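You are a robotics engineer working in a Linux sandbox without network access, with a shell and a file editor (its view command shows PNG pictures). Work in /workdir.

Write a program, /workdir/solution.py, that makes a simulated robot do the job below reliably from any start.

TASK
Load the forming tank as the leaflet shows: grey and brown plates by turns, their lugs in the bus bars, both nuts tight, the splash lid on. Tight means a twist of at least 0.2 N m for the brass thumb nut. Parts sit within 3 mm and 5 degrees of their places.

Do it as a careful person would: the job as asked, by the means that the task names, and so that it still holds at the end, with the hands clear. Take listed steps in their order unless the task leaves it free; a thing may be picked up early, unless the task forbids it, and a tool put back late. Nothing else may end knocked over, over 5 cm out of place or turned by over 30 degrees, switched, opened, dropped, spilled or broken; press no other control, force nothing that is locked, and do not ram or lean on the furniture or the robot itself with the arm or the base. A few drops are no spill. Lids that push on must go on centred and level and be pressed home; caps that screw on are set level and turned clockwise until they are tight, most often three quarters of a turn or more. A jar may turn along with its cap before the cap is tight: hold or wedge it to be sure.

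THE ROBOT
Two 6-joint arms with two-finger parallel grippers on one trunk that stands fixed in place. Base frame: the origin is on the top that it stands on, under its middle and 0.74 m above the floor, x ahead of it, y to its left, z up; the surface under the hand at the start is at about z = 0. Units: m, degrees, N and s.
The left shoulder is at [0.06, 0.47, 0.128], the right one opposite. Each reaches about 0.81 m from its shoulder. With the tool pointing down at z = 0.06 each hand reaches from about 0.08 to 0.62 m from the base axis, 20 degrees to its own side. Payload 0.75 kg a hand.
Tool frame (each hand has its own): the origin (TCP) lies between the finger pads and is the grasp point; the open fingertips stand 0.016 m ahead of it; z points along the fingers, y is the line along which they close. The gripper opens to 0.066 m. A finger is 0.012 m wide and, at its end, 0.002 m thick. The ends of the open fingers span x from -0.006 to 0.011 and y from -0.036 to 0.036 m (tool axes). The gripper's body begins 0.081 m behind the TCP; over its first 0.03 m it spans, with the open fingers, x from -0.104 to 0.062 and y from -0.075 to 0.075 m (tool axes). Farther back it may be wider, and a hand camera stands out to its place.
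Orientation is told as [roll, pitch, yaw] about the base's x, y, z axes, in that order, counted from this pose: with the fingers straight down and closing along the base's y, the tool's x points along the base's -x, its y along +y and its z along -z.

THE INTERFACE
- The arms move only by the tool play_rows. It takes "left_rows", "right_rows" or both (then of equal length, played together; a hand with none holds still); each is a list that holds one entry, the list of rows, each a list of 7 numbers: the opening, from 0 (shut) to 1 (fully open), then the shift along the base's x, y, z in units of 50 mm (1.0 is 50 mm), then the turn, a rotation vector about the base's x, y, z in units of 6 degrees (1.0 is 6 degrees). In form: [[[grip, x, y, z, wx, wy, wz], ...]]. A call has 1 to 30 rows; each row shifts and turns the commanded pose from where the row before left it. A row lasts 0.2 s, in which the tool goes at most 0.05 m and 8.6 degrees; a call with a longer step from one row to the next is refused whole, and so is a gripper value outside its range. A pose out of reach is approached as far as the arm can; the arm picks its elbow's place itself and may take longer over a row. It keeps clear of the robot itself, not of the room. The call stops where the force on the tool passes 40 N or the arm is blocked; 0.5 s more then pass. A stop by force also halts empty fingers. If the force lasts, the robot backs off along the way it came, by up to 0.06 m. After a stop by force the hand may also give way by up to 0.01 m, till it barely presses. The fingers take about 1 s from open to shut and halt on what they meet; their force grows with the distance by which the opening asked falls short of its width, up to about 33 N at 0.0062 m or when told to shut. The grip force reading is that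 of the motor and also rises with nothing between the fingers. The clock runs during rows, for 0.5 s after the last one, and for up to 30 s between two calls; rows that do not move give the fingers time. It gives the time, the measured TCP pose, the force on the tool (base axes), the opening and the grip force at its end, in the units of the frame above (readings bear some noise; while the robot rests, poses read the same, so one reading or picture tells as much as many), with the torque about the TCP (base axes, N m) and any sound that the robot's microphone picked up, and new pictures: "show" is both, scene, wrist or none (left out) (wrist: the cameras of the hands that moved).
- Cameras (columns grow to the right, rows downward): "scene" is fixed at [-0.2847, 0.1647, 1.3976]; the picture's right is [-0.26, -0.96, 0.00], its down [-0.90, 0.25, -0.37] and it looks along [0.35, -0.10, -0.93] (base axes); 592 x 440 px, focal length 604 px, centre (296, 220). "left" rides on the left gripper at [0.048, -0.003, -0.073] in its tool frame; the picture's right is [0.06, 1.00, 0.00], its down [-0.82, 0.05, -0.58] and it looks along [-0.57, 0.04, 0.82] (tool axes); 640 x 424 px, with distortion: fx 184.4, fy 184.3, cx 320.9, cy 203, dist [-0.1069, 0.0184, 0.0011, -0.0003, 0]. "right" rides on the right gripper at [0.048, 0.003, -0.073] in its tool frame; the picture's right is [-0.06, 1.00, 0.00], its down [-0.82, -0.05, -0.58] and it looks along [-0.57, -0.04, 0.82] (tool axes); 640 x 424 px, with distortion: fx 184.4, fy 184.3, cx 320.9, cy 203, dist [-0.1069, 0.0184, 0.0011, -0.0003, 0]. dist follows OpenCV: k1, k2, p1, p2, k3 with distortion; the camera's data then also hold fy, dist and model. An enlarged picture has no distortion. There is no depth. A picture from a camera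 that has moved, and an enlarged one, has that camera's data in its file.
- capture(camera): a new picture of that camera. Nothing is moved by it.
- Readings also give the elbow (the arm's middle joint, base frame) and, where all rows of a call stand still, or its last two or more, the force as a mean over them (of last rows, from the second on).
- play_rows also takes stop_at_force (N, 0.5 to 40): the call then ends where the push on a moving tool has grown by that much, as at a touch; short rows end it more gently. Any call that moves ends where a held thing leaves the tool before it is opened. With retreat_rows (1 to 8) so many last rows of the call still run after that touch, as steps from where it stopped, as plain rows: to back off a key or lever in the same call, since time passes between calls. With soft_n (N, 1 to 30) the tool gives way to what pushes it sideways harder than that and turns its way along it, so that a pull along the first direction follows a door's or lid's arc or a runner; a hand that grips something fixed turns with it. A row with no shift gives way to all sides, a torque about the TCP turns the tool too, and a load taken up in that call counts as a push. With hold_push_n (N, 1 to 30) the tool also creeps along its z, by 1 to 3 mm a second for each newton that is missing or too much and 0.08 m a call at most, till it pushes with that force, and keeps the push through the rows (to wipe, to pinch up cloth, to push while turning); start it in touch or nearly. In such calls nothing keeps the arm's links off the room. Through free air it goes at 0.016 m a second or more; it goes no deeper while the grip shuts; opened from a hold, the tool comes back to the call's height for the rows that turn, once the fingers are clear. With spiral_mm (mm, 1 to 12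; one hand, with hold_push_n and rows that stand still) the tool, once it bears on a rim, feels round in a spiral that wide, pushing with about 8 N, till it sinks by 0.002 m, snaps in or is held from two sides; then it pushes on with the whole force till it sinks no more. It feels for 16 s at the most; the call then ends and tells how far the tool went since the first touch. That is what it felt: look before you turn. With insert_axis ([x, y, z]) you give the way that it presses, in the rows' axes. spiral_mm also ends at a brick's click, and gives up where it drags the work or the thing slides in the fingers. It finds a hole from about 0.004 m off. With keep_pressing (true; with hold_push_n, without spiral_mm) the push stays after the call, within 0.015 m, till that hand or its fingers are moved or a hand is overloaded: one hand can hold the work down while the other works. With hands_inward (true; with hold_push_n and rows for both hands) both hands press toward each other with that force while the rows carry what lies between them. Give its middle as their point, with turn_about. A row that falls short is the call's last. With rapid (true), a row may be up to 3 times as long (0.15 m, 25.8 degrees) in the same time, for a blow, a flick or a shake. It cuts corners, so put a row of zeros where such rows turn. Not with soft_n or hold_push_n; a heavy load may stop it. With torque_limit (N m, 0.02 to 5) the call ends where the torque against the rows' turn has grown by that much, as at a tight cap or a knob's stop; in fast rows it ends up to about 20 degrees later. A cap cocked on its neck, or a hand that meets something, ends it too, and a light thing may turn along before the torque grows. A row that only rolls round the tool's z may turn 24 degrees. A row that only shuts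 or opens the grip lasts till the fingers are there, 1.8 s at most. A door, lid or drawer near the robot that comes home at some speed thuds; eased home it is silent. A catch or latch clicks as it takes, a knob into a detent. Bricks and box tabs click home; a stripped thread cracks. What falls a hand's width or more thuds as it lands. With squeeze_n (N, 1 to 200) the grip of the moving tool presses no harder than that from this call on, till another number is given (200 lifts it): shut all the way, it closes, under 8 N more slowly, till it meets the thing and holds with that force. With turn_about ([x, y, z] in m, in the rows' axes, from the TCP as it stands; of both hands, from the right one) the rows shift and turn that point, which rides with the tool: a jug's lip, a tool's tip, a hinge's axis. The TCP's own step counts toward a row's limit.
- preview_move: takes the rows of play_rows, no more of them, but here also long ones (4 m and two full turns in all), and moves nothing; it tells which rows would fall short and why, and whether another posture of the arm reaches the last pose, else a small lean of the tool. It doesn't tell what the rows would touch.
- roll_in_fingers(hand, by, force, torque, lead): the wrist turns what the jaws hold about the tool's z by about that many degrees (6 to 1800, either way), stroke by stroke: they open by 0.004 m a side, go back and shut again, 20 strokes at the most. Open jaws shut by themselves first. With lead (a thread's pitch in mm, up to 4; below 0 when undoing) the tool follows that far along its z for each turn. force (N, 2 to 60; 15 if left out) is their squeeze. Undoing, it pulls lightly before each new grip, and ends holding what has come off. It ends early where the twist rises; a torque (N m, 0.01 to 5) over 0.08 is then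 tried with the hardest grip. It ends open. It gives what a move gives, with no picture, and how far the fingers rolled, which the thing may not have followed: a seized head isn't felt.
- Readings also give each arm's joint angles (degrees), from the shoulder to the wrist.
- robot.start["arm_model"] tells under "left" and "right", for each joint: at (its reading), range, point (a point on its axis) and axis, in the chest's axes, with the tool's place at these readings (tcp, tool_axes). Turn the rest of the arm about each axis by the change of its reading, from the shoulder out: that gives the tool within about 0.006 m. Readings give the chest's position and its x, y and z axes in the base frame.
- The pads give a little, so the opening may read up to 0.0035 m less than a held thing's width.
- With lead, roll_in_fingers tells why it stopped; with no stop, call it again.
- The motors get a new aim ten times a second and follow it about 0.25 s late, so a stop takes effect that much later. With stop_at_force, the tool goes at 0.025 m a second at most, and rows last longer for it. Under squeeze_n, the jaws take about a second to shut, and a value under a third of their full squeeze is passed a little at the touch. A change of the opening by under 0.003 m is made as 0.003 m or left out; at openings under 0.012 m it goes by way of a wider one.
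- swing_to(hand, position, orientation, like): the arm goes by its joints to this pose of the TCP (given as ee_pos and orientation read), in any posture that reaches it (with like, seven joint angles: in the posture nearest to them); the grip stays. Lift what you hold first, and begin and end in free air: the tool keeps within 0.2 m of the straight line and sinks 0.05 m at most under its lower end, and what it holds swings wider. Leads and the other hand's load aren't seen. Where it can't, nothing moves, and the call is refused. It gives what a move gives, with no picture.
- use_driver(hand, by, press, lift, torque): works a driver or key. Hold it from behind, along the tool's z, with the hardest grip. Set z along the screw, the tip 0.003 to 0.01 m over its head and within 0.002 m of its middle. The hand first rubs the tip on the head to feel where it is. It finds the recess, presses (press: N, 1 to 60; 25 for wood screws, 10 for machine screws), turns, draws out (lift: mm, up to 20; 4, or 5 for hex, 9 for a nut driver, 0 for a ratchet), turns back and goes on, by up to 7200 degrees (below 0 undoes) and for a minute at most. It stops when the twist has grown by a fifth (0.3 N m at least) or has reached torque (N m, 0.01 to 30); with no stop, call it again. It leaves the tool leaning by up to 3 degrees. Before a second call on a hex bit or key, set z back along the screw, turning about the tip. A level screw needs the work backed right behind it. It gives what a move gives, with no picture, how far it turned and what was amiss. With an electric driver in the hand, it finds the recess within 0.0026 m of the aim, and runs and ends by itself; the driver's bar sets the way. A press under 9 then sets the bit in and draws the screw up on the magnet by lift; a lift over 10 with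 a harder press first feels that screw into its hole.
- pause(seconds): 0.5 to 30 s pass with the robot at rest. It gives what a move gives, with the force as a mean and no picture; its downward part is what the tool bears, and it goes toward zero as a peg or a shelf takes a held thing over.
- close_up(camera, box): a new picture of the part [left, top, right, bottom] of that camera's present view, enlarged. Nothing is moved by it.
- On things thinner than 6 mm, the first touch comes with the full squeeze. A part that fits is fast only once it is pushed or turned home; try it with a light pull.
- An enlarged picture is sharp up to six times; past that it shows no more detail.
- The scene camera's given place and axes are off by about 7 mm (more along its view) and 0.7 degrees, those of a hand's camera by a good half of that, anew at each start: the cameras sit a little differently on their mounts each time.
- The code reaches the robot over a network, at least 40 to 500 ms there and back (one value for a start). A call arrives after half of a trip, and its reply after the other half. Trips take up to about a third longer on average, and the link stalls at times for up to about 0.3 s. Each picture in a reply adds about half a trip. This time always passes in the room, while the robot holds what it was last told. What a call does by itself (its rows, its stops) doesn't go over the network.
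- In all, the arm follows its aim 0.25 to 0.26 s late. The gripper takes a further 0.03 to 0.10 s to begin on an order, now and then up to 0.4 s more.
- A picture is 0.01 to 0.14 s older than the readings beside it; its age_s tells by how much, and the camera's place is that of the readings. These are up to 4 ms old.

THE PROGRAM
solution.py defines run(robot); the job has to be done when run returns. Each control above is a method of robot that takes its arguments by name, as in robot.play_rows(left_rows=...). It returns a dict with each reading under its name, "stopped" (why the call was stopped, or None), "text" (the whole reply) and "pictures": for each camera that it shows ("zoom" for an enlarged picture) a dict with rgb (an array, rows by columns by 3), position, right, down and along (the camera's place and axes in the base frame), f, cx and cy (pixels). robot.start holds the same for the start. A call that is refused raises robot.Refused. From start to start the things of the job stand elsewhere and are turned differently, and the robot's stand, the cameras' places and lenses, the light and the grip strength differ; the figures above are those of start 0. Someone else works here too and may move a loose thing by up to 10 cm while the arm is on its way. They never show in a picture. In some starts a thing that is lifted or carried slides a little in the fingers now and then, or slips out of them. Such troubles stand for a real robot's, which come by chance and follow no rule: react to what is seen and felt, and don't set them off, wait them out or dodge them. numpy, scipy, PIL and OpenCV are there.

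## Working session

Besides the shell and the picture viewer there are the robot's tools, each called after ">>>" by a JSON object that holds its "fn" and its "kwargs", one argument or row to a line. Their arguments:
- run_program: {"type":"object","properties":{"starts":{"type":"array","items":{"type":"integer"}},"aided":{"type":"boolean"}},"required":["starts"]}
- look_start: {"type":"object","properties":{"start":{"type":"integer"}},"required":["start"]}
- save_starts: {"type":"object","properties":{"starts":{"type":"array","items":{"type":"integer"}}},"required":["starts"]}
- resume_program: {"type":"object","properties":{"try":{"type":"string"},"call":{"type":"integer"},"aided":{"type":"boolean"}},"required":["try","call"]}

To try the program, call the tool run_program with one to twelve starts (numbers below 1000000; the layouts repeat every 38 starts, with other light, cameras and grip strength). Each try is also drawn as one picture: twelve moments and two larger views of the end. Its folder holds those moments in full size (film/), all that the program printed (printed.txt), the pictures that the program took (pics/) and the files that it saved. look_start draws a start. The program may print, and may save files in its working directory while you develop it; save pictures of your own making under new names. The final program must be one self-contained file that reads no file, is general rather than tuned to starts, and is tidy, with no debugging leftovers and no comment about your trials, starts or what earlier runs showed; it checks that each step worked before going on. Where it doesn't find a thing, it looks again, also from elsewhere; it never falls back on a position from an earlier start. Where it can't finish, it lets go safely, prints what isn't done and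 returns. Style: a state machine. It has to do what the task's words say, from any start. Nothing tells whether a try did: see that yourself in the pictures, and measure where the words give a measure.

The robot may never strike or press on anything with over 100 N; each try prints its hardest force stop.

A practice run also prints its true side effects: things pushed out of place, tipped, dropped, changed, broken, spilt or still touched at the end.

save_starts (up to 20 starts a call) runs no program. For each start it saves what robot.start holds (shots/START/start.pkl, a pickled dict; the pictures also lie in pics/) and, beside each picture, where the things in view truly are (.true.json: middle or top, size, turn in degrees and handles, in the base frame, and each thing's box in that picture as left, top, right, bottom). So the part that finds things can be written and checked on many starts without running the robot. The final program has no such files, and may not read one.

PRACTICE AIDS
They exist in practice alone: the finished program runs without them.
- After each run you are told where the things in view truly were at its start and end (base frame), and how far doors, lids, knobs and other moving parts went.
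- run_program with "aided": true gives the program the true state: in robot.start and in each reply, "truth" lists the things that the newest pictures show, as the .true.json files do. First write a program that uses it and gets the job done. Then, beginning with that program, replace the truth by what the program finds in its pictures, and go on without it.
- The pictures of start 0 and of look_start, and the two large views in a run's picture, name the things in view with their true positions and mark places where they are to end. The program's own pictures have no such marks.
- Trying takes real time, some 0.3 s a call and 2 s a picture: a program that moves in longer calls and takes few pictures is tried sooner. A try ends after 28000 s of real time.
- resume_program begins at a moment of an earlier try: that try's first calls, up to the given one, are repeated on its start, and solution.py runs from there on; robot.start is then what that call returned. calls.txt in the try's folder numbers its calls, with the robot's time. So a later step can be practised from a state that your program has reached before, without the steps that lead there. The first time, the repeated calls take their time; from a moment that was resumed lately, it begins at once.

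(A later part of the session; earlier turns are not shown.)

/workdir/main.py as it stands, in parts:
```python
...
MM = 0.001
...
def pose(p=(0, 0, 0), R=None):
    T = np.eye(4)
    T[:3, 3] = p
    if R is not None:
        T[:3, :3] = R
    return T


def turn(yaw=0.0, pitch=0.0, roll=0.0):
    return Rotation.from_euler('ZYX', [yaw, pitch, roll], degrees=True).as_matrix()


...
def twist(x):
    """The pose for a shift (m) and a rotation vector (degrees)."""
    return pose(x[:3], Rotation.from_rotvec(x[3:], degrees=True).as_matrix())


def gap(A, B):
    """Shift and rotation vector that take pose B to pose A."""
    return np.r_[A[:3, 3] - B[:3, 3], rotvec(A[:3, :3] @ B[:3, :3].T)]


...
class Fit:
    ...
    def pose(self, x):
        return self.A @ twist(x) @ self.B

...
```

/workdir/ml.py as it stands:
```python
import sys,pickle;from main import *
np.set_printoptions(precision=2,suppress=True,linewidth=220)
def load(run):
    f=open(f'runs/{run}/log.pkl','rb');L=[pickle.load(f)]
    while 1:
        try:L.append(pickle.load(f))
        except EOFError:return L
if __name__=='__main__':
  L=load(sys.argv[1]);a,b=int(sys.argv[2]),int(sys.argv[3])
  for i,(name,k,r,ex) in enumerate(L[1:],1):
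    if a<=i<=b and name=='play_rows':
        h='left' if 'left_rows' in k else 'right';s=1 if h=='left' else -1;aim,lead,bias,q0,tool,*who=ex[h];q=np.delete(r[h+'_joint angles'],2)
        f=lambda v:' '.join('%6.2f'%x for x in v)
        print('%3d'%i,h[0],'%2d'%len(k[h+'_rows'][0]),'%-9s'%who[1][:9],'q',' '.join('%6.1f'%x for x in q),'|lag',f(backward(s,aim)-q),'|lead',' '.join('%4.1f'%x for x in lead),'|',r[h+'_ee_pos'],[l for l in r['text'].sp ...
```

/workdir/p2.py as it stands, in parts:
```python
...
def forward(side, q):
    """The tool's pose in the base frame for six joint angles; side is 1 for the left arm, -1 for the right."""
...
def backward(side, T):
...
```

View /workdir/v/a.png

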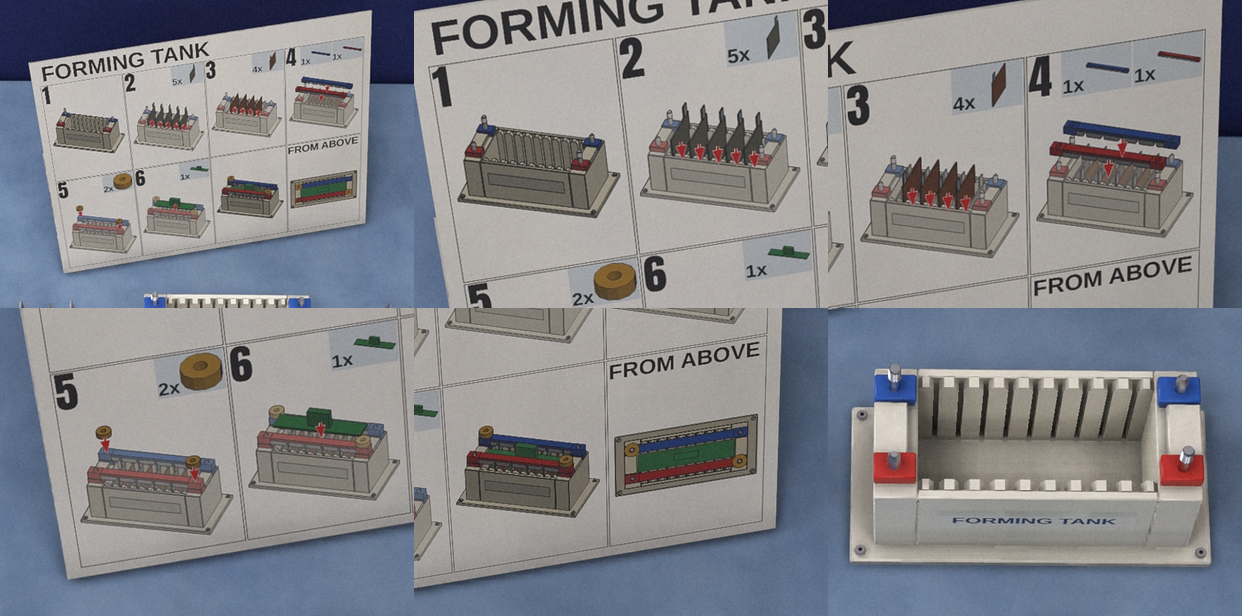

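```bash
cd /workdir && python3 ml.py 010_start2 1 118 | cut -c1-175
```

```text
  1 l 15 find_tank q   54.3    9.1   65.2   -0.4  106.3   54.1 |lag   0.04  -1.11  -0.52   0.22   0.02   0.29 |lead  1.0 -1.0  1.0 -0.9 -1.0  1.0 | [0.2905, 0.1519, 0.2963] 
  2 r 13 find_tank q   54.1   10.9   61.8   -0.1  107.7   54.0 |lag   0.24  -2.91   2.88   0.02  -1.38   0.39 |lead  1.0 -1.0  1.0 -0.4 -1.0  1.0 | [0.2953, -0.1461, 0.3002] 
  5 l 14 find_plat q   40.8  -19.1  116.6    0.9   81.5  -50.4 |lag   0.52  -0.76   0.23  -0.17  -0.21   0.33 |lead -1.0 -1.0  1.0  1.0 -1.0 -1.0 | [0.2537, 0.2979, 0.192] 
  7 r 14 find_plat q   37.7  -23.7  122.0   -2.4   80.7  -57.6 |lag   0.08  -0.82   0.51  -0.43  -0.55  -0.18 |lead -1.0 -1.0  1.0  1.0 -1.0 -1.0 | [0.2502, -0.3333, 0.1839] 
  9 r  4 stand_by  q   39.0  -19.3  116.3   -2.1   82.4  -57.1 |lag   0.49  -0.29  -0.52  -0.05   0.12   0.81 |lead  1.0  1.0 -1.0  1.0  1.0  1.0 | [0.2642, -0.3136, 0.1945] 
 10 l 18 take_plat q   68.5  -14.2  127.9  -31.0   60.3   80.8 |lag   0.13  -0.06   0.54  -0.13  -0.66   0.44 |lead  1.0  1.0  1.0 -1.0 -1.0  1.0 | [0.2494, 0.2332, 0.1368] 
 12 l  4 settle    q   67.0  -12.6  131.9  -31.8   54.5   82.9 |lag   0.12   0.30   0.16  -0.05  -0.48   0.36 |lead -1.0  1.0  1.0 -1.0 -1.0  1.0 | [0.2514, 0.2383, 0.1098] 
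 13 l  4 take_plat q   67.1   -9.5  134.5  -34.0   49.8   86.9 |lag   0.15   0.52  -0.11  -0.19  -0.34   0.20 |lead -0.1  1.0  1.0 -1.0 -1.0  1.0 | [0.2506, 0.2377, 0.084] 
 14 l  2 take_plat q   67.4   -9.3  134.7  -34.7   49.8   87.3 |lag  -0.15   0.32  -0.31   0.51  -0.34  -0.20 |lead -0.1  1.0  1.0 -1.0 -1.0  1.0 | [0.251, 0.2379, 0.0833] 
 15 l  5 insert_pl q   67.6  -13.4  129.4  -31.0   58.5   81.0 |lag  -0.05  -1.20  -0.61   0.56  -0.12  -0.50 |lead -0.1 -1.0 -1.0  1.0  1.0 -1.0 | [0.2506, 0.2375, 0.1252] 
 16 l 14 insert_pl q   78.7   42.6   36.7  -27.4   95.7   72.8 |lag   0.31  -1.06   0.14  -0.14  -0.03   0.29 |lead  1.0  1.0 -1.0 -1.0  1.0 -1.0 | [0.2589, -0.0563, 0.1871] 
 17 l  2 insert_pl q   78.8   40.2   43.6  -27.2   91.5   75.2 |lag   0.32  -2.49   0.27   0.17  -0.17   0.37 |lead  1.0 -1.0  1.0  0.7 -1.0  1.0 | [0.2565, -0.0531, 0.1744] 
 20 l  2 settle    q   79.2   37.6   47.3  -27.6   89.0   76.4 |lag   0.25  -2.22   0.11  -0.39  -0.29   0.31 |lead  1.0 -1.0  1.0 -1.0 -1.0  1.0 | [0.2542, -0.0511, 0.1799] 
 21 l  2 settle    q   79.2   37.6   47.3  -28.1   88.4   76.6 |lag   0.15  -0.62  -0.61  -0.11   0.19   0.01 |lead  0.3  1.0 -0.6 -1.0 -1.0  0.5 | [0.256, -0.053, 0.181] 
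 22 l  2 settle    q   79.1   37.7   47.1  -27.6   89.3   76.0 |lag   0.15  -0.47  -0.71   0.06   0.17   0.21 |lead -0.4  1.0 -1.0  1.0  1.0 -1.0 | [0.2543, -0.0508, 0.1805] 
 23 l  2 settle    q   79.1   38.4   46.4  -28.3   89.3   76.5 |lag   0.20  -1.02   0.18   0.14  -0.65   0.25 |lead -0.0  1.0 -0.6 -1.0 -1.0  1.0 | [0.2569, -0.0525, 0.1783] 
 26 l  2 settle    q   79.3   37.5   48.7  -28.0   88.0   76.9 |lag   0.14  -2.39  -0.10   0.51  -0.20   0.10 |lead  0.9 -1.0  1.0  1.0 -1.0  1.0 | [0.2543, -0.0508, 0.1748] 
 27 l  2 settle    q   79.3   36.9   48.5  -27.8   88.2   76.9 |lag  -0.02  -1.82  -1.44   0.21   0.45  -0.21 |lead -0.2 -1.0 -1.0  0.7  1.0 -0.6 | [0.2537, -0.0503, 0.1809] 
 28 l  2 settle    q   79.2   37.0   47.7  -28.2   88.5   76.4 |lag  -0.07  -0.00  -1.27   0.05   0.40   0.09 |lead -1.0  1.0 -1.0 -1.0  1.0 -1.0 | [0.2556, -0.0505, 0.1849] 
 29 l  2 settle    q   79.1   37.8   47.7  -27.7   88.9   76.8 |lag   0.02  -0.33  -0.53   0.05  -0.15   0.23 |lead -1.0  1.0  0.7  0.7  0.5  1.0 | [0.2546, -0.0504, 0.1763] 
 32 l  2 settle    q   79.1   37.8   47.4  -28.3   88.8   76.4 |lag   0.07  -2.03  -0.03   0.13  -0.81   0.03 |lead -0.7 -1.0  1.0 -1.0 -1.0 -1.0 | [0.2568, -0.0512, 0.1786] 
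 33 l  2 settle    q   79.2   37.7   47.4  -27.8   88.4   76.4 |lag   0.02  -2.27   0.36   0.44  -0.78   0.04 |lead -0.3 -1.0  1.0  1.0 -1.0 -1.0 | [0.2547, -0.0528, 0.1795] 
 34 l  2 settle    q   79.2   37.1   48.3  -27.8   88.0   76.4 |lag  -0.08  -1.92  -0.16   0.18  -0.26   0.05 |lead -1.0 -1.0  1.0  0.1 -0.6 -0.9 | [0.2544, -0.0513, 0.1803] 
 35 l  2 settle    q   79.1   37.1   48.0  -27.8   88.2   76.5 |lag  -0.04  -0.23  -1.08  -0.08   0.30  -0.05 |lead -1.0  1.0 -1.0 -0.7  1.0 -0.9 | [0.2553, -0.0514, 0.182] 
 38 l  6 insert_pl q   79.2   37.1   51.9  -28.2   84.9   78.6 |lag   0.04  -0.80   0.30  -0.06  -0.50   0.31 |lead  0.2  0.3  1.0 -1.0 -1.0  1.0 | [0.2558, -0.0519, 0.1615] 
 39 l 10 insert_pl q   79.2   38.9   62.3  -29.5   74.3   84.7 |lag   0.06  -0.40  -0.05   0.16  -0.23  -0.05 |lead  0.5  1.0  1.0 -1.0 -1.0  1.0 | [0.2557, -0.0521, 0.0918] 
 40 l  2 insert_pl q   79.2   39.2   62.3  -29.5   74.5   84.6 |lag   0.06  -0.70  -0.05   0.16  -0.43   0.05 |lead  0.5  1.0  1.0 -1.0 -1.0  1.0 | [0.2558, -0.0513, 0.0884] 
 41 l  6 insert_pl q   79.2   38.4   50.9  -28.6   85.7   78.7 |lag   0.03  -2.53  -0.02   0.44  -0.31  -0.11 |lead  0.5 -1.0 -1.0  1.0  1.0 -1.0 | [0.2565, -0.0528, 0.1553] 
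 42 l 15 take_plat q   39.0  -18.0  125.9    0.8   70.3   37.1 |lag  -0.59   0.37   0.52   0.40  -0.74  -0.82 |lead -1.0  1.0  1.0  1.0 -1.0 -1.0 | [0.2568, 0.3072, 0.1397] 
 44 l  4 settle    q   40.2  -14.5  128.7   -1.2   65.4   39.1 |lag  -0.29   0.21   0.55   0.38  -0.84  -0.66 |lead  1.0  1.0  1.0 -1.0 -1.0  1.0 | [0.2593, 0.3069, 0.1104] 
 45 l  4 take_plat q   40.5  -12.4  132.2   -0.8   59.6   39.2 |lag  -0.39   0.40   0.11   0.73  -0.62  -0.71 |lead  1.0  1.0  1.0  1.0 -1.0  1.0 | [0.2565, 0.3054, 0.0851] 
 46 l  2 settle    q   40.5  -12.0  131.9   -0.7   59.7   39.1 |lag  -0.54   0.18  -0.72   0.46  -0.10  -0.71 |lead -0.0  1.0 -1.0  0.5  1.0  0.5 | [0.2575, 0.3046, 0.0849] 
 47 l  2 take_plat q   40.1  -12.0  131.9   -0.8   59.7   39.0 |lag  -0.14   0.18  -0.72   0.56  -0.10  -0.61 |lead -0.0  1.0 -1.0  0.5  1.0  0.5 | [0.2585, 0.3058, 0.0849] 
 48 l  4 insert_pl q   39.8  -15.8  126.0   -0.5   69.4   38.6 |lag  -0.24  -0.90  -0.51   0.34  -0.04  -0.60 |lead -0.0 -1.0 -1.0  1.0  1.0 -0.9 | [0.2599, 0.3058, 0.1296] 
 49 l 15 insert_pl q   67.5   43.1   29.5   -1.1  107.5   65.3 |lag  -0.07  -1.03   0.59   0.46  -0.65   0.06 |lead  1.0  1.0 -1.0 -1.0  1.0  1.0 | [0.2682, -0.0222, 0.1968] 
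 50 l  3 insert_pl q   67.7   40.2   38.4   -0.5  101.6   65.8 |lag   0.15  -2.60   1.05   0.56  -0.97   0.35 |lead  1.0 -1.0  1.0  1.0 -1.0  1.0 | [0.2635, -0.0222, 0.1782] 
 53 l  2 settle    q   67.8   37.3   43.7   -0.3   97.8   65.9 |lag   0.05  -2.35   0.79   0.39  -0.85  -0.15 |lead  1.0 -1.0  1.0  1.0 -1.0 -1.0 | [0.2617, -0.0198, 0.1774] 
 54 l  2 settle    q   67.8   37.3   43.2   -0.8   98.0   65.4 |lag  -0.11  -0.78   0.34   0.39  -0.68   0.05 |lead -0.0  1.0 -1.0 -0.7  0.2 -1.0 | [0.2631, -0.0197, 0.1801] 
 55 l  2 settle    q   67.8   37.4   44.3   -0.5   97.3   65.9 |lag  -0.26  -0.65   0.18   0.76  -0.21  -0.05 |lead -1.0  1.0  1.0  1.0 -0.5  1.0 | [0.2623, -0.0197, 0.1739] 
 56 l  2 settle    q   67.4   37.4   43.5   -0.1   98.0   65.7 |lag   0.04  -0.52  -0.57   0.39   0.02  -0.35 |lead -1.0  1.0 -1.0  1.0  1.0 -1.0 | [0.2635, -0.019, 0.1778] 
 59 l  6 insert_pl q   67.8   36.9   48.7   -0.8   93.4   65.4 |lag   0.06  -2.23   0.50   0.24  -0.67  -0.28 |lead  1.0 -1.0  1.0 -1.0 -1.0 -1.0 | [0.2629, -0.0196, 0.1554] 
 60 l 10 insert_pl q   67.7   36.8   61.2   -0.6   80.5   65.9 |lag   0.12  -0.14  -0.12   0.44  -0.29  -0.46 |lead  0.2  1.0  1.0  1.0 -1.0  1.0 | [0.2627, -0.0195, 0.0914] 
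 61 l  2 insert_pl q   67.7   36.8   61.3   -0.4   80.5   65.5 |lag   0.12  -0.14  -0.22   0.24  -0.29  -0.06 |lead  0.2  1.0  1.0  1.0 -1.0  1.0 | [0.262, -0.0199, 0.0912] 
 62 l  6 insert_pl q   67.8   36.5   48.5   -0.4   93.7   65.4 |lag   0.00  -0.81  -0.14   0.39  -0.22  -0.24 |lead  0.2  1.0 -1.0  1.0  1.0  0.0 | [0.2619, -0.0197, 0.1598] 
 63 l 29 take_plat q   53.5   -4.1  111.8    0.5   71.6 -128.5 |lag   0.43  -0.05   0.96  -0.43  -1.31   0.39 |lead -1.0  1.0  1.0 -1.0 -1.0 -1.0 | [0.2528, 0.2067, 0.1406] 
 65 l  5 settle    q   54.6   -0.9  114.4   -0.4   66.9 -126.6 |lag   0.69  -0.12   0.82  -0.63  -1.01   0.97 |lead  1.0  1.0  1.0 -1.0 -1.0  1.0 | [0.2513, 0.203, 0.1095] 
 66 l  3 take_plat q   54.6    1.4  116.7   -0.8   62.7 -126.4 |lag   0.85  -0.36   1.12  -0.45  -1.36   1.20 |lead  1.0  1.0  1.0 -1.0 -1.0  1.0 | [0.2525, 0.2037, 0.0854] 
 67 l  2 take_plat q   54.6    1.4  116.9   -0.8   62.5 -126.4 |lag   0.85  -0.36   0.92  -0.45  -1.16   1.20 |lead  1.0  1.0  1.0 -1.0 -1.0  1.0 | [0.2523, 0.204, 0.085] 
 68 l  4 insert_pl q   54.8   -1.7  112.1   -0.8   70.7 -126.2 |lag   0.65  -1.76   0.06  -0.30  -0.45   0.76 |lead  1.0 -1.0 -1.0 -0.5  1.0 -0.2 | [0.2511, 0.2038, 0.1254] 
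 69 l 30 insert_pl q   65.5   24.1   58.2   -1.4   98.1   64.3 |lag   1.91   7.13  -8.57   0.38   0.56   2.16 |lead  1.0  1.0 -1.0 -0.8  1.0  1.0 | [0.2604, 0.0415, 0.218] 
 70 l  3 insert_pl q   67.3   31.8   50.0   -1.4   98.7   66.4 |lag   0.11  -0.57  -0.37   0.38  -0.04   0.06 |lead  1.0  1.0 -1.0 -0.8  1.0  1.0 | [0.2586, 0.0072, 0.1947] 
 71 l  3 insert_pl q   66.7   31.5   53.6   -0.6   96.0   65.6 |lag  -0.14  -2.31   0.47   0.75  -0.73  -0.45 |lead -1.0 -1.0  1.0  1.0 -1.0 -1.0 | [0.2603, 0.0092, 0.1791] 
 74 l  2 settle    q   65.9   29.5   57.2    0.5   92.6   64.0 |lag  -0.07  -2.36   0.73   0.66  -0.85  -0.28 |lead -1.0 -1.0  1.0  1.0 -1.0 -1.0 | [0.263, 0.0116, 0.1773] 
 77 l  2 settle    q   65.8   28.5   58.9    1.0   91.3   64.0 |lag  -0.02  -1.76  -0.22   0.46  -0.14  -0.34 |lead -1.0 -1.0  1.0  1.0 -1.0 -1.0 | [0.2617, 0.0123, 0.1775] 
 78 l  2 settle    q   65.8   28.8   57.9    0.7   92.2   63.6 |lag   0.05  -0.18  -0.87   0.16   0.06   0.00 |lead -0.5  1.0 -1.0 -1.0  1.0 -1.0 | [0.2625, 0.0129, 0.1798] 
 79 l  2 settle    q   65.8   29.3   57.7    0.7   92.2   64.0 |lag   0.13  -0.39  -0.44   0.46  -0.52   0.15 |lead -0.0  1.0 -0.5  0.0 -0.9  1.0 | [0.263, 0.012, 0.1768] 
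 80 l  2 settle    q   66.0   29.3   57.6    0.9   92.2   64.2 |lag  -0.00  -1.88   0.43   0.56  -0.73  -0.17 |lead  0.5 -1.0  1.0  1.0 -1.0  0.4 | [0.2609, 0.0103, 0.1774] 
 83 l  2 settle    q   65.9   29.1   58.4    0.7   91.4   63.7 |lag  -0.08  -1.97   0.19   0.15  -0.26  -0.11 |lead -0.7 -1.0  1.0 -1.0 -1.0 -1.0 | [0.2628, 0.0113, 0.1741] 
 84 l  2 settle    q   65.9   29.1   58.1    0.4   92.1   64.2 |lag  -0.12  -2.06  -0.44   0.43  -0.09  -0.21 |lead -1.0 -1.0 -1.0 -1.0  1.0  1.0 | [0.2632, 0.013, 0.1764] 
 85 l  2 settle    q   65.9   29.1   58.0    0.9   92.1   63.9 |lag  -0.14  -2.15  -0.06   0.61  -0.72  -0.41 |lead -1.0 -1.0 -0.4  1.0 -1.0 -1.0 | [0.2617, 0.0119, 0.1771] 
 86 l  2 settle    q   65.9   29.1   57.9    0.7   92.0   63.8 |lag  -0.16  -2.24   0.68   0.20  -0.85  -0.32 |lead -1.0 -1.0  1.0 -1.0 -1.0 -1.0 | [0.2626, 0.0119, 0.1775] 
 89 l  6 insert_pl q   65.7   28.5   62.3    0.8   87.9   63.8 |lag   0.00  -1.80   0.48   0.46  -0.87  -0.32 |lead -1.0 -1.0  1.0  0.2 -1.0 -1.0 | [0.2633, 0.0128, 0.1599] 
 90 l 10 insert_pl q   65.7   30.3   72.4    0.9   75.8   63.9 |lag   0.08  -0.43   0.33   0.47  -0.61  -0.59 |lead  0.6  1.0  1.0  0.6 -1.0 -1.0 | [0.2634, 0.0125, 0.0916] 
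 91 l  2 insert_pl q   65.8   30.6   72.4    0.9   75.7   63.8 |lag  -0.02  -0.73   0.33   0.47  -0.51  -0.49 |lead  0.6  1.0  1.0  0.6 -1.0 -1.0 | [0.2622, 0.0118, 0.0889] 
 92 l  6 insert_pl q   65.8   28.8   62.0    0.9   87.9   63.8 |lag  -0.08  -2.36   0.09   0.44  -0.44   0.06 |lead  0.6 -1.0 -1.0  0.4  1.0  0.9 | [0.263, 0.0118, 0.1582] 
 93 l 29 take_plat q   42.6  -15.7  124.9    3.7   67.9 -140.0 |lag   0.39  -0.32   0.32  -0.29  -0.54   0.35 |lead -1.0  1.0  1.0  1.0 -1.0 -1.0 | [0.2508, 0.2785, 0.1355] 
 95 l  4 settle    q   45.4  -11.3  125.3   -0.3   66.2 -135.9 |lag   0.67  -0.09   0.24  -0.56  -0.57   0.60 |lead  1.0  1.0  1.0 -1.0 -1.0  1.0 | [0.2525, 0.276, 0.1121] 
 96 l  4 take_plat q   45.8   -8.4  128.0   -0.3   60.9 -135.5 |lag   0.45  -0.39   0.42  -0.21  -0.63   0.27 |lead  1.0  1.0  1.0  0.2 -1.0  1.0 | [0.2517, 0.274, 0.0857] 
 97 l  2 take_plat q   45.8   -8.4  128.1   -0.3   60.6 -135.5 |lag   0.45  -0.39   0.32  -0.21  -0.33   0.27 |lead  1.0  1.0  1.0  0.2 -1.0  1.0 | [0.2519, 0.2737, 0.0852] 
 98 l  4 insert_pl q   45.6  -12.3  122.7   -0.2   70.1 -135.7 |lag   0.65  -1.27  -0.41  -0.25  -0.26   0.37 |lead  1.0 -1.0 -1.0  0.4  1.0  0.5 | [0.2519, 0.2749, 0.1295] 
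 99 l 30 insert_pl q   64.8   23.7   62.0   -0.3   94.6   63.1 |lag   0.11  -1.37   0.72   0.41  -0.74   0.15 |lead  1.0 -0.3  1.0  1.0 -1.0  1.0 | [0.2628, 0.0424, 0.2014] 
100 l  1 insert_pl q   64.8   23.7   62.0   -0.3   94.6   63.1 |lag   0.11  -1.37   0.72   0.41  -0.74   0.15 |lead  1.0 -0.3  1.0  1.0 -1.0  1.0 | [0.2627, 0.0424, 0.2013] 
101 l  3 insert_pl q   64.4   23.7   66.1    0.1   91.0   63.1 |lag   0.07  -2.00   0.62   0.47  -0.79  -0.12 |lead -1.0 -1.0  1.0  1.0 -1.0 -0.3 | [0.2639, 0.0436, 0.1804] 
104 l  2 settle    q   64.4   22.2   69.7    0.7   86.8   62.6 |lag  -0.13  -2.09   0.46   0.59  -0.49  -0.81 |lead -1.0 -1.0  1.0  1.0 -1.0 -1.0 | [0.2623, 0.0426, 0.1734] 
105 l  2 settle    q   64.0   22.0   69.5    1.0   87.3   61.3 |lag   0.07  -2.00  -0.09   0.41  -0.29  -0.13 |lead -1.0 -1.0 -0.6  1.0  1.0 -1.0 | [0.2635, 0.0445, 0.176] 
106 l  2 settle    q   64.1   22.0   69.7    0.5   86.5   61.9 |lag   0.28  -1.34  -0.13   0.37  -0.08   0.15 |lead  1.0 -0.1 -0.3 -0.8 -1.0  1.0 | [0.2654, 0.0432, 0.1752] 
107 l  2 settle    q   64.3   22.0   69.7    1.1   87.4   62.1 |lag   0.18  -0.69  -0.54   0.45   0.02   0.03 |lead  1.0  0.8 -1.0  1.0  1.0  1.0 | [0.2607, 0.0442, 0.1752] 
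110 l  2 settle    q   64.1   22.0   69.9    1.2   86.2   62.0 |lag  -0.02  -2.15   0.40   0.50  -0.29  -0.46 |lead -1.0 -1.0  1.0  1.0 -1.0 -1.0 | [0.2633, 0.0417, 0.1746] 
111 l  2 settle    q   64.0   21.5   70.3    1.2   86.2   61.9 |lag  -0.01  -1.99   0.24   0.55  -0.03  -0.65 |lead -1.0 -1.0  1.0  1.0 -0.1 -1.0 | [0.2631, 0.0436, 0.1759] 
114 l  5 insert_pl q   63.9   20.1   73.6    1.6   82.3   61.1 |lag  -0.11   0.55   0.51   0.59  -0.34  -0.52 |lead -1.0  0.6  1.0  1.0 -1.0 -1.0 | [0.2625, 0.0435, 0.1703] 
115 l 10 insert_pl q   64.2   18.5   76.9    1.7   78.0   59.0 |lag  -0.41   4.36   4.60   0.55  -5.41   1.30 |lead -1.0  1.0  1.0  1.0 -1.0 -1.0 | [0.2608, 0.0413, 0.1668] 
116 l  2 insert_pl q   64.1   18.5   76.9    1.7   77.9   59.0 |lag   0.14  -1.36  -0.11   0.35   0.09  -0.55 |lead  0.0  0.0  0.0  0.0  0.0  0.0 | [0.2614, 0.0415, 0.1669] 
117 l  6 insert_pl q   64.4   18.8   63.3    1.6   91.1   60.0 |lag  -0.26  -0.72  -0.78   0.34   0.57  -1.05 |lead  0.0  1.0 -1.0 -0.4  1.0  1.0 | [0.2596, 0.0402, 0.2358] 
118 l 15 stand_by  q   45.1  -14.3  110.5    0.2   83.3  -46.7 |lag  -0.44  -1.39  -0.13   0.06   0.45  -1.12 |lead -1.0 -1.0  1.0 -1.0 -1.0 -1.0 | [0.2595, 0.2688, 0.201] 
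```

```bash
cd /workdir && cat > rg.py <<'E'
import sys;from ml import *
from scipy.optimize import least_squares
def data(run,h,a,b):
    L=load(run);s=1 if h=='left' else -1;D=[];qp=None
    for i,(name,k,r,ex) in enumerate(L[1:],1):
        if name=='play_rows' and h+'_rows' in k:
            aim,lead,bias,q0,tool,*who=ex[h];q=np.delete(r[h+'_joint angles'],2);n=len(k[h+'_rows'][0])
            if a<=i<=b and n<30: D.append((i,aim,q,q-q0,lead,n,who))
    return s,D
def grav(q):
    a,b,c=np.radians([q[1]+11,q[1]+q[2],q[1]+q[2]]);T=forward(1,q);u=turn(-q[0])[:,0]
    return np.sin(a),np.sin(b),T[:3,2]@u
for run,h,a,b in (('010_start2','left',1,113),('010_start2','right',1,230)):
    s,D=data(run,h,a,b)
    def res(p,full=False):
        out=[]
        for i,aim,q,dq,lead,n,who in D:
            A=pose(aim[:3,3]+p[:3]*MM,twist(np.r_[0,0,0,p[3:6]])[:3,:3]@aim[:3,:3]);lag=backward(s,A)-q
            g1,g2,g3=grav(q);sg=np.sign(dq);ok=(abs(dq)>.25)&(sg==np.sign(lead))&(abs(lead)>.99)
            t2=g1*p[6]+g2*p[7]+g3*p[8];t3=g2*p[9]+g3*p[10]
            m=np.array([0,-t2,-t3,0,-p[11]*g3-p[22],0])+sg*np.array([p[12],p[13]+p[14]*abs(t2),p[15]+p[16]*abs(t3),p[17],p[18],p[19]])
            out.append(np.where(ok,lag-m,np.nan))
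        out=np.array(out)
        return out if full else np.r_[np.nan_to_num(out).ravel(),p*.01]
    p=least_squares(res,np.zeros(23)+.1,loss='soft_l1',f_scale=.15).x;o=res(p,True)
    print(run,h,'off',p[:6],'sag2',p[6:9],'sag3',p[9:11],'sag5',p[[11,22]],'fric',p[12:20],'\nrms',np.sqrt(np.nanmean(o**2,0)),'mad',np.nanmedian(abs(o),0),np.isfinite(o).sum(0))
    if len(sys.argv)>1:
        for d,r in zip(D,o):print(d[0],d[5],d[3].round(1),r.round(2))
E
python3 rg.py; python3 rg.py 1 | sed -n 3,60p
```

```text
010_start2 left off [ 1.82  0.13  2.95 -0.16 -0.35  0.09] sag2 [ 0.94  0.87 -0.9 ] sag3 [0.4  1.48] sag5 [-1.9   0.19] fric [ 0.03  0.35  0.3   0.69 -0.64  0.24  0.24  0.13] 
rms [0.32 0.25 0.34 0.29 0.27 0.33] mad [0.19 0.19 0.22 0.12 0.17 0.16] [22 42 50 40 51 42]
010_start2 right off [ 2.07  1.92  3.56  0.21 -0.39  0.19] sag2 [0.62 0.64 1.82] sag3 [ 1.04 -1.01] sag5 [-2.48 -0.06] fric [ 0.08 -0.41  1.06  0.38  0.13  0.12  0.22  0.17] 
rms [0.25 0.26 0.46 0.22 0.42 0.36] mad [0.16 0.16 0.27 0.16 0.26 0.17] [24 40 56 38 58 38]
1 15 [ 54.2  12.6 -22.3  -0.3   9.4  54.3] [-0.12   nan   nan   nan   nan  0.06]
5 14 [ -13.5  -28.2   51.4    1.3  -24.8 -104.5] [ 0.35  0.45 -0.27 -0.52  0.38  0.36]
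10 18 [ 27.7   4.9  11.3 -31.9 -21.2 131.2] [-0.09 -0.23  0.55 -0.12 -0.32  0.19]
12 4 [-1.5  1.6  4.  -0.8 -5.8  2.1] [-0.05  0.07  0.21 -0.02 -0.14  0.11]
13 4 [ 0.1  3.1  2.6 -2.2 -4.7  4. ] [  nan  0.23 -0.06 -0.15  0.03 -0.04]
14 2 [ 0.3  0.2  0.2 -0.7  0.   0.4] [  nan   nan   nan  0.55   nan -0.44]
15 5 [ 0.2 -4.1 -5.3  3.7  8.7 -6.3] [  nan -0.3   0.01  0.1  -0.26 -0.5 ]
16 14 [ 11.1  56.  -92.7   3.6  37.2  -8.2] [ 0.19 -0.27  0.42   nan  0.01  0.22]
17 2 [ 0.1 -2.4  6.9  0.2 -4.2  2.4] [  nan -0.15 -0.06   nan  0.31  0.09]
20 2 [ 0.4 -2.6  3.7 -0.4 -2.5  1.2] [ 0.13  0.05 -0.12 -0.46  0.13  0.05]
21 2 [ 0.   0.   0.  -0.5 -0.6  0.2] [  nan   nan   nan -0.18  0.58   nan]
22 2 [-0.1  0.1 -0.2  0.5  0.9 -0.6] [  nan   nan   nan -0.49  0.11  0.21]
23 2 [ 0.   0.7 -0.7 -0.7  0.   0.5] [  nan -0.35   nan  0.07   nan -0.  ]
26 2 [ 0.2 -0.9  2.3  0.3 -1.3  0.4] [  nan -0.13 -0.32 -0.04  0.22 -0.16]
27 2 [ 0.  -0.6 -0.2  0.2  0.2  0. ] [ nan 0.44  nan  nan  nan  nan]
28 2 [-0.1  0.1 -0.8 -0.4  0.3 -0.5] [  nan   nan -0.8  -0.02  0.31  0.08]
29 2 [-0.1  0.8  0.   0.5  0.4  0.4] [  nan  0.33   nan   nan   nan -0.02]
32 2 [ 0.   0.  -0.3 -0.6 -0.1 -0.4] [ nan  nan  nan 0.06  nan 0.03]
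33 2 [ 0.1 -0.1  0.   0.5 -0.4  0. ] [  nan   nan   nan -0.11 -0.37   nan]
34 2 [ 0.  -0.6  0.9  0.  -0.4  0. ] [  nan  0.32 -0.36   nan   nan   nan]
35 2 [-0.1  0.  -0.3  0.   0.2  0.1] [ nan  nan -0.6  nan  nan  nan]
38 6 [ 0.1  0.   3.9 -0.4 -3.3  2.1] [  nan   nan  0.21 -0.12 -0.13  0.09]
39 10 [  0.    1.8  10.4  -1.3 -10.6   6.1] [  nan  0.1   0.03  0.09  0.11 -0.17]
40 2 [ 0.   0.3  0.   0.   0.2 -0.1] [  nan -0.19   nan   nan   nan   nan]
41 6 [  0.   -0.8 -11.4   0.9  11.2  -5.9] [  nan -0.28  0.52 -0.11 -0.38 -0.08]
42 15 [-40.2 -56.4  75.   29.4 -15.4 -41.6] [-0.77   nan  0.11  0.06 -0.14 -0.78]
44 4 [ 1.2  3.5  2.8 -2.  -4.9  2. ] [-0.53  0.11  0.1   0.52 -0.17 -0.86]
45 4 [ 0.3  2.1  3.5  0.4 -5.8  0.1] [-0.63  0.23 -0.31  0.37  0.06   nan]
46 2 [ 0.   0.4 -0.3  0.1  0.1 -0.1] [  nan  0.03 -0.24   nan   nan   nan]
47 2 [-0.4  0.   0.  -0.1  0.  -0.1] [nan nan nan nan nan nan]
48 4 [-0.3 -3.8 -5.9  0.3  9.7 -0.4] [  nan  0.21 -0.09 -0.01  0.12   nan]
49 15 [ 27.7  58.9 -96.5  -0.6  38.1  26.7] [-0.19  0.04  0.26  0.42 -0.14 -0.17]
50 3 [ 0.2 -2.9  8.9  0.6 -5.9  0.5] [  nan -0.09  0.24  0.05 -0.17  0.16]
53 2 [ 0.1 -2.9  5.3  0.2 -3.8  0.1] [  nan  0.04  0.17   nan -0.15   nan]
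54 2 [ 0.   0.  -0.5 -0.5  0.2 -0.5] [ nan  nan 0.56  nan  nan 0.13]
55 2 [ 0.   0.1  1.1  0.3 -0.7  0.5] [  nan   nan -0.4   0.25   nan -0.22]
56 2 [-0.4  0.  -0.8  0.4  0.7 -0.2] [-0.01   nan -0.36 -0.12  0.24   nan]
59 6 [ 0.4 -0.5  5.2 -0.7 -4.6 -0.3] [-0.06  0.1   0.01  0.22 -0.02 -0.18]
60 10 [ -0.1  -0.1  12.5   0.2 -12.9   0.5] [  nan   nan -0.31   nan  0.21   nan]
61 2 [ 0.   0.   0.1  0.2  0.  -0.4] [nan nan nan nan nan nan]
62 6 [  0.1  -0.3 -12.8   0.   13.2  -0.1] [  nan   nan  0.21   nan -0.07   nan]
63 29 [ -14.3  -40.6   63.3    0.9  -22.1 -193.9] [ 0.3    nan  0.59   nan -0.69  0.51]
65 5 [ 1.1  3.2  2.6 -0.9 -4.7  1.9] [ 0.5  -0.06  0.43 -0.6  -0.34  0.86]
66 3 [ 0.   2.3  2.3 -0.4 -4.2  0.2] [  nan -0.35  0.73 -0.43 -0.67   nan]
67 2 [ 0.   0.   0.2  0.  -0.2  0. ] [nan nan nan nan nan nan]
68 4 [ 0.2 -3.1 -4.8  0.   8.2  0.2] [  nan -0.35  0.54   nan -0.25   nan]
70 3 [ 1.8  7.7 -8.2  0.   0.6  2.1] [-0.02  0.15 -0.14   nan  0.21 -0.13]
71 3 [-0.6 -0.3  3.6  0.8 -2.7 -0.8] [-0.2  -0.   -0.15  0.25  0.   -0.36]
74 2 [-0.8 -2.   3.6  1.1 -3.4 -1.6] [-0.13 -0.14  0.23  0.17 -0.2  -0.18]
77 2 [-0.1 -1.   1.7  0.5 -1.3  0. ] [  nan  0.43 -0.69 -0.03  0.48   nan]
78 2 [ 0.   0.3 -1.  -0.3  0.9 -0.4] [  nan  0.44 -0.51  0.15  0.21  0.11]
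79 2 [ 0.   0.5 -0.2  0.   0.   0.4] [  nan  0.23   nan   nan   nan -0.  ]
80 2 [ 0.2  0.  -0.1  0.2  0.   0.2] [nan nan nan nan nan nan]
83 2 [-0.1 -0.2  0.8 -0.2 -0.8 -0.5] [  nan   nan -0.28   nan  0.37 -0.01]
84 2 [ 0.   0.  -0.3 -0.3  0.7  0.5] [  nan   nan -0.11  0.42  0.08 -0.37]
85 2 [ 0.   0.  -0.1  0.5  0.  -0.3] [  nan   nan   nan  0.12   nan -0.31]
86 2 [ 0.   0.  -0.1 -0.2 -0.1 -0.1] [nan nan nan nan nan nan]
89 6 [-0.2 -0.6  4.4  0.1 -4.1  0. ] [  nan  0.34  0.09   nan -0.27   nan]
```

```bash
cd /workdir && cat > rg.py <<'E'
import sys;from ml import *
from scipy.optimize import least_squares
def data(run,h,a,b):
    L=load(run);s=1 if h=='left' else -1;D=[];qp=None
    for i,(name,k,r,ex) in enumerate(L[1:],1):
        if name=='play_rows' and h+'_rows' in k:
            aim,lead,bias,q0,tool,*who=ex[h];q=np.delete(r[h+'_joint angles'],2);n=len(k[h+'_rows'][0])
            if a<=i<=b and n<30 and np.abs(np.array(k[h+'_rows'][0])[:,1:]).max()>0: D.append((i,aim,q,q-q0,lead,n,who))
    return s,D
def grav(q):
    a,b,c=np.radians([q[1]+11,q[1]+q[2],q[1]+q[2]]);T=forward(1,q);u=turn(-q[0])[:,0]
    return np.sin(a),np.sin(b),T[:3,2]@u
U=np.array([1e-3]*3+[1]*3)
for run,h,a,b in (('010_start2','left',5,113),('010_start2','right',5,230)):
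    s,D=data(run,h,a,b)
    def res(p,full=False):
        out=[]
        for i,aim,q,dq,lead,n,who in D:
            A=pose(aim[:3,3]+p[:3]*MM,twist(np.r_[0,0,0,p[3:6]])[:3,:3]@aim[:3,:3])
            g1,g2,g3=grav(q);ok=(abs(dq[1:3])>.25).all()&(abs(lead[1:3])>.99).all()
            t2=g1*p[6]+g2*p[7];t3=g2*p[9]
            m=np.array([0,-t2,-t3,0,-p[11]*g3,0])+lead*np.array([p[12],p[13]+p[14]*(g1+g2),p[15],p[17],p[18],p[19]])
            e=gap(forward(s,q+m),A)/U;u=turn(-s*q[0]);e=np.r_[e[:3]@u,e[3:]@u]
            out.append(e*(1 if ok or full else 0))
        out=np.array(out)
        return out if full else np.r_[(out*[1,1,1,2,2,2]).ravel(),p*.05]
    p=least_squares(res,np.zeros(23)+.1,loss='soft_l1',f_scale=.7).x;o=res(p,True);ok=abs(res(p)[:len(o)*6].reshape(-1,6)).sum(1)>0
    print(run,h,'off',p[:6],'sag2',p[6:8],'sag3',p[9],'sag5',p[11],'fric',p[12:20],'\nrms',np.sqrt(np.nanmean(o[ok]**2,0)),ok.sum())
    if len(sys.argv)>1 and h==sys.argv[1]:
        for d,r,k in zip(D,o,ok):print('%3d %2d'%(d[0],d[5]),'*' if k else ' ',' '.join('%6.1f'%x for x in d[3]),'|',' '.join('%4.1f'%x for x in d[4]),'|',' '.join('%5.2f'%x for x in r))
E
python3 rg.py right
```

```text
010_start2 left off [ 1.46  0.06  3.08 -0.1  -0.27  0.15] sag2 [0.92 0.79] sag3 0.5208224426790197 sag5 -0.305785675031084 fric [0.07 0.24 0.35 0.45 0.   0.15 0.28 0.17] 
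rms [0.79 0.95 1.34 0.28 0.18 0.16] 40
010_start2 right off [ 1.74  1.34  2.63  0.11 -0.3   0.3 ] sag2 [0.87 0.66] sag3 0.7545560036725657 sag5 -2.6189727751447403 fric [ 0.07 -0.03  0.48  0.44  0.    0.08  0.11  0.16] 
rms [0.88 0.83 1.69 0.26 0.26 0.19] 40
  7 14 *  -16.4  -34.6   60.2   -2.3  -27.0 -111.6 | -1.0 -1.0  1.0  1.0 -1.0 -1.0 | -0.50  1.13  1.46  0.60  0.00 -0.55
  9  4 *    1.3    4.4   -5.7    0.3    1.7    0.5 |  1.0  1.0 -1.0  1.0  1.0  1.0 |  0.57 -1.36  0.28  0.22 -0.18 -0.08
119 18 *   17.6    7.6    5.4  -11.9  -16.1  111.8 |  1.0  1.0  1.0 -1.0 -1.0  1.0 |  1.37 -0.44 -0.17 -0.12  0.00 -0.22
121  4     -1.7    0.0    5.2    3.0   -7.9   -1.4 | -1.0  0.6  1.0  1.0 -1.0 -1.0 | -1.52  0.51 -2.74 -0.37  0.71  0.08
122  2     -0.5    0.0   -0.2    0.2   -0.2   -0.5 | -1.0  0.3 -1.0  1.0 -1.0 -1.0 | -1.59  0.57 -3.21 -0.24  0.76  0.12
123  3 *   -0.1    2.3    2.3   -0.7   -5.5    1.1 | -0.1  1.0  1.0 -1.0 -1.0  1.0 |  0.41  0.49 -1.96  0.01  0.21 -0.15
124  2      0.0    0.0    0.6   -0.3    0.1    0.0 |  1.0  1.0  1.0 -0.9  1.0  1.0 |  0.79 -1.05 -2.45 -0.23 -0.06 -0.03
126  4 *    0.0   -4.0   -5.5    1.4    9.7   -1.6 |  1.0 -1.0 -1.0  1.0  1.0 -1.0 |  0.80 -0.47 -1.30 -0.04  0.04 -0.21
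127 14 *   18.5   51.5  -87.2   -1.2   38.1   12.5 |  1.0  1.0 -1.0 -1.0  1.0  1.0 | -1.14 -0.54  1.17  0.01 -0.01  0.16
128  3 *    0.0   -0.5    5.7   -0.1   -5.1    1.5 |  1.0 -1.0  1.0 -1.0 -1.0  1.0 | -0.12 -0.59 -1.41  0.10  0.65 -0.04
131  2 *   -0.3   -0.3    1.2    0.7   -0.9    0.1 | -1.0  1.0  1.0  1.0 -1.0 -1.0 |  0.12 -0.85 -0.74  0.09  0.20 -0.24
132  2 *   -0.1    0.9   -1.0   -0.4    1.1   -0.9 | -1.0  1.0 -1.0 -1.0  1.0 -1.0 |  0.69 -1.21  0.06  0.12  0.22  0.07
133  2      0.1   -0.1    0.7    0.2   -0.8    0.7 | -0.4 -1.0  1.0  0.9 -1.0  1.0 | -0.18 -1.45 -1.09 -0.08  0.39 -0.26
134  2      0.0   -0.4    0.0    0.1    0.0   -0.2 | -0.8 -1.0 -1.0  0.8  1.0 -1.0 |  0.74 -0.76  0.78  0.02 -0.19 -0.06
137  2 *    0.0    0.4   -1.0   -0.5    1.0    0.0 | -0.6  1.0 -1.0 -1.0  1.0 -0.6 |  0.25 -0.48  0.76  0.16  0.16 -0.17
138  2      0.0    0.1    0.8    0.0   -1.0    0.0 | -0.5  0.9  1.0  0.1 -1.0 -0.2 | -0.02 -1.45 -2.33 -0.10  0.52 -0.16
139  2      0.0    0.0   -0.6    0.5    0.8    0.0 | -0.4 -0.2 -1.0  1.0  1.0  0.2 |  0.29 -0.56  0.56  0.18  0.20 -0.15
140  2      0.1   -0.1    0.5   -0.8   -1.0    0.1 | -0.2 -1.0  1.0 -1.0 -1.0  0.6 |  0.71 -0.33 -0.13  0.00  0.08 -0.12
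143  2      0.0    0.0    0.0    0.0    0.6   -0.2 | -0.5 -0.4 -1.0  0.7  1.0 -1.0 |  1.05 -1.44 -1.12 -0.35 -0.01 -0.39
144  2      0.0    0.0   -0.6    0.6    0.3   -0.4 | -0.8  0.3 -1.0  1.0  1.0 -1.0 |  0.73  0.10 -0.56  0.05  0.06 -0.32
145  2      0.0    0.0    1.0   -0.6   -0.9   -0.4 | -1.0  0.9  1.0 -1.0 -1.0 -0.8 |  0.09  0.50 -5.92  0.07  0.66  0.20
146  2      0.0    0.0   -0.9    0.1    0.9    0.6 | -1.0  1.0 -1.0  0.7  1.0  1.0 |  0.50 -0.19 -3.69 -0.18  0.32 -0.12
149  6 *   -0.1   -1.1    5.7    0.3   -5.0    0.7 | -1.0 -1.0  1.0  1.0 -1.0  1.0 | -0.47 -0.51 -0.10 -0.08  0.16 -0.14
150 10      0.0    0.0   11.9   -0.5  -12.1    2.0 | -0.2  1.0  1.0 -1.0 -1.0  1.0 |  0.07 -0.78  1.34 -0.20  0.08 -0.14
152  6 *    0.0   -0.6  -12.7    0.2   12.7   -1.9 | -0.2  1.0 -1.0  0.6  1.0 -1.0 |  0.33  0.16 -1.69 -0.14 -0.06 -0.04
153 14 *  -33.7  -54.9   79.2    9.1  -20.6  -32.9 | -1.0  1.0  1.0  1.0 -1.0 -1.0 |  0.82  0.26  2.50 -0.16 -0.09 -0.16
155  4 *   -1.2    1.6    4.3    0.4   -6.3   -1.6 | -1.0  1.0  1.0  1.0 -1.0 -1.0 |  1.18  0.08  1.95 -0.37 -0.24 -0.19
156  4 *   -0.3    2.5    3.1    0.4   -5.4   -0.9 | -1.0  1.0  1.0  1.0 -1.0 -1.0 |  0.87 -0.21  1.23 -0.27 -0.20  0.14
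158  4 *   -0.1   -4.2   -5.6   -0.1   10.3    0.4 | -1.0 -1.0 -1.0 -0.0  1.0  1.0 | -0.44 -0.32  1.64 -0.16 -0.04 -0.37
159 15 *   30.1   50.6  -79.7   -1.0   29.3   30.1 |  1.0  1.0 -1.0 -1.0  1.0  1.0 | -1.36  2.27  3.85 -0.22 -0.20  0.30
160  3 *   -0.1   -0.4    4.6    0.4   -4.7    0.8 |  0.9 -1.0  1.0  1.0 -1.0  1.0 | -0.58  1.04  1.31 -0.33  0.12 -0.07
163  2      0.3   -0.1    0.2   -0.7    0.3   -0.2 |  1.0  1.0 -0.9 -1.0  1.0 -1.0 | -0.23  0.72  1.74 -0.14 -0.16 -0.12
164  2      0.0    0.2   -0.1    0.0    0.0   -0.3 |  1.0  1.0 -1.0 -0.5  1.0 -1.0 | -0.85 -0.70  2.18 -0.26 -0.22 -0.04
165  2 *    0.2    0.5   -0.5    0.0    0.1    0.0 |  1.0  1.0 -1.0  0.0  1.0  1.0 |  0.15 -0.33  0.78 -0.38 -0.17  0.11
166  2      0.0   -0.1   -0.1    0.1    0.1    0.4 |  0.1 -1.0  1.0  0.6  1.0  1.0 |  0.15  0.19  2.00 -0.39 -0.28 -0.03
169  5 *   -0.2   -0.5    4.5    0.4   -4.1   -0.3 | -0.1 -1.0  1.0  1.0 -1.0 -1.0 | -0.38 -0.41  1.84 -0.09 -0.26 -0.15
170  9 *    0.1    1.0   10.2   -0.1  -11.7    0.0 |  1.0  1.0  1.0 -1.0 -1.0 -1.0 |  1.23  1.22  1.55  0.06 -0.48  0.03
172  6      0.0   -1.5  -10.2    0.0   11.8   -0.1 |  1.0 -0.7 -1.0 -1.0  1.0 -0.6 |  0.11  1.04 -1.00 -0.22 -0.31  0.30
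173 29 *  -14.2  -36.9   55.8    1.2  -19.1 -193.8 | -1.0  1.0  1.0  0.7 -1.0 -1.0 | -0.69  0.32  2.04  0.51  0.20  0.01
175  4 *   -0.6    1.9    3.5   -0.5   -5.5   -0.4 | -1.0  1.0  1.0 -1.0 -1.0 -1.0 |  1.27 -0.67  0.90  0.43  0.13  0.05
176  2      0.2    0.0    0.2    0.4    0.5    0.4 |  0.3 -1.0  1.0  1.0  1.0  0.8 |  0.87 -0.43 -0.87  0.33  0.48 -0.12
177  3 *    0.0    1.3    2.6    0.0   -4.8   -0.5 | -0.5  1.0  1.0  0.2 -1.0 -1.0 |  0.21  0.29  2.51  0.45  0.43  0.12
178  2     -0.1    0.6    0.2    0.0   -0.7    0.0 | -1.0  1.0  1.0 -0.5 -1.0  0.8 |  1.19  0.56  2.04  0.59  0.22  0.06
180  4 *   -0.2   -3.3   -4.9   -0.3    8.6    0.3 | -1.0 -1.0 -1.0 -1.0  1.0  1.0 |  1.12 -0.93  0.01  0.48  0.20 -0.11
182  3 *    2.8    9.1   -9.3   -0.1    0.0    2.7 |  1.0  1.0 -1.0 -1.0  1.0  1.0 | -0.99 -0.58 -2.97 -0.16 -0.13  0.21
183  2     -0.2    0.1    1.6    1.2   -2.4    0.0 | -1.0 -0.1  1.0  1.0 -1.0 -1.0 | -0.03 -1.02 -1.91 -0.15 -0.34 -0.12
186  2      0.9    0.7    0.0   -1.6    0.8   -0.6 |  1.0  1.0  0.2 -1.0  1.0 -1.0 |  0.04  0.39 -2.11 -0.12 -0.30  0.28
187  2      0.0    0.5   -0.6    0.4    0.1    0.2 | -0.0  1.0 -0.5  1.0 -1.0  1.0 |  0.60  0.87 -2.36 -0.17  0.02  0.22
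188  2 *   -0.1   -0.3    0.6   -0.4   -0.5    0.3 | -1.0 -1.0  1.0 -0.9 -1.0  1.0 |  0.32  0.74 -2.52 -0.16 -0.04 -0.07
189  2     -0.1   -0.3    0.0    0.6    0.3   -0.1 | -1.0 -1.0  0.2  1.0  0.6 -1.0 |  0.03  0.50 -0.96  0.01 -0.23 -0.21
192  6 *    0.0    0.4    2.8   -0.3   -3.3   -0.3 | -0.5  1.0  1.0 -1.0 -1.0 -0.5 |  0.54  0.70 -0.80  0.15 -0.06  0.07
193 10 *    0.1    2.0   10.2   -0.2  -12.3    0.3 |  0.0  1.0  1.0 -0.2 -1.0  1.0 |  0.11  0.69 -2.41 -0.11 -0.16 -0.06
195  6 *    0.0   -2.0  -10.4   -0.1   12.4   -0.5 |  0.0 -1.0 -1.0 -0.1  1.0  0.1 |  1.66  0.77  0.34  0.00 -0.37  0.16
196 29 *  -20.9  -40.4   57.6    0.4  -17.5 -200.3 | -1.0  1.0  1.0 -1.0 -1.0 -0.7 | -1.63  1.32 -2.21  0.16  0.20  0.20
198  4 *   -1.4    2.2    2.7    1.2   -4.8   -1.8 | -1.0  1.0  1.0  1.0 -1.0 -1.0 | -1.64  1.66 -2.73  0.16  0.62  0.37
199  4 *   -0.4    2.1    2.9   -0.4   -5.7   -0.2 | -1.0  1.0  1.0 -1.0 -1.0 -1.0 | -0.07  0.27 -1.44  0.19  0.40  0.20
200  2      0.2    0.1    0.2    0.4   -0.1    0.0 |  1.0  0.8  1.0  0.8 -1.0  1.0 |  0.93 -0.07 -1.41  0.19  0.32  0.21
202  4 *    0.0   -4.2   -5.1    0.0    9.8    0.2 |  1.0 -1.0 -1.0  0.0  1.0  1.0 | -0.95  0.54 -1.90  0.36  0.45  0.16
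204  2 *    0.9    3.2   -0.7    0.0   -2.4    1.0 |  1.0  1.0 -1.0 -1.0 -1.0  1.0 | -0.05 -1.46  2.81 -0.18  0.21  0.09
205  3      0.0    0.0    4.8    1.1   -5.2    0.1 |  1.0  0.7  1.0  1.0 -1.0 -0.1 | -0.11 -0.98 -2.35 -0.02  0.31  0.02
208  2 *    1.1    0.6   -1.1   -1.7    1.5    0.5 |  1.0  1.0 -1.0 -1.0  1.0  1.0 | -0.31 -0.17 -0.86 -0.14  0.00  0.01
209  2 *    0.0    0.3   -0.3    0.4    0.0    0.0 | -0.6  1.0 -1.0  1.0  0.5  0.0 | -0.71  0.02 -0.98 -0.36  0.12  0.10
210  2     -0.1    0.0   -0.1    0.2   -0.4   -0.1 | -1.0  1.0 -1.0  0.8  0.0 -0.9 |  0.56  1.27 -0.57 -0.11 -0.24  0.22
211  2      0.0    0.1    0.0   -0.5    0.7    0.0 | -1.0  1.0 -0.2 -1.0  1.0 -0.9 | -0.07  1.50 -1.36 -0.17  0.08  0.27
214  2     -0.2    0.0   -0.1    0.3   -0.2    0.0 | -0.8  0.8  0.0 -0.2 -1.0 -1.0 | -0.84  0.22 -0.89 -0.05  0.29 -0.08
217  5      0.3    0.2    3.0   -0.4   -3.5    0.2 |  1.0  1.0  1.0 -1.0 -1.0 -0.4 | -0.16  0.84  1.11 -0.19  0.07 -0.09
218 10 *    0.1    2.4   10.0    0.0  -12.8    0.3 |  0.0  1.0  1.0  1.0 -1.0 -0.4 | -1.11  0.87 -1.09 -0.35 -0.29  0.03
220  6 *    0.0   -3.4   -8.3    0.0   11.4   -0.1 |  0.0 -1.0 -1.0  1.0  1.0 -1.0 | -1.35 -0.19 -0.23 -0.22 -0.38 -0.03
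221 15 *  -25.1  -37.2   35.8    1.0    1.8 -115.4 | -1.0 -1.0  1.0 -1.0  1.0 -1.0 | -1.04 -0.52 -0.23  0.43 -0.32  0.31
```

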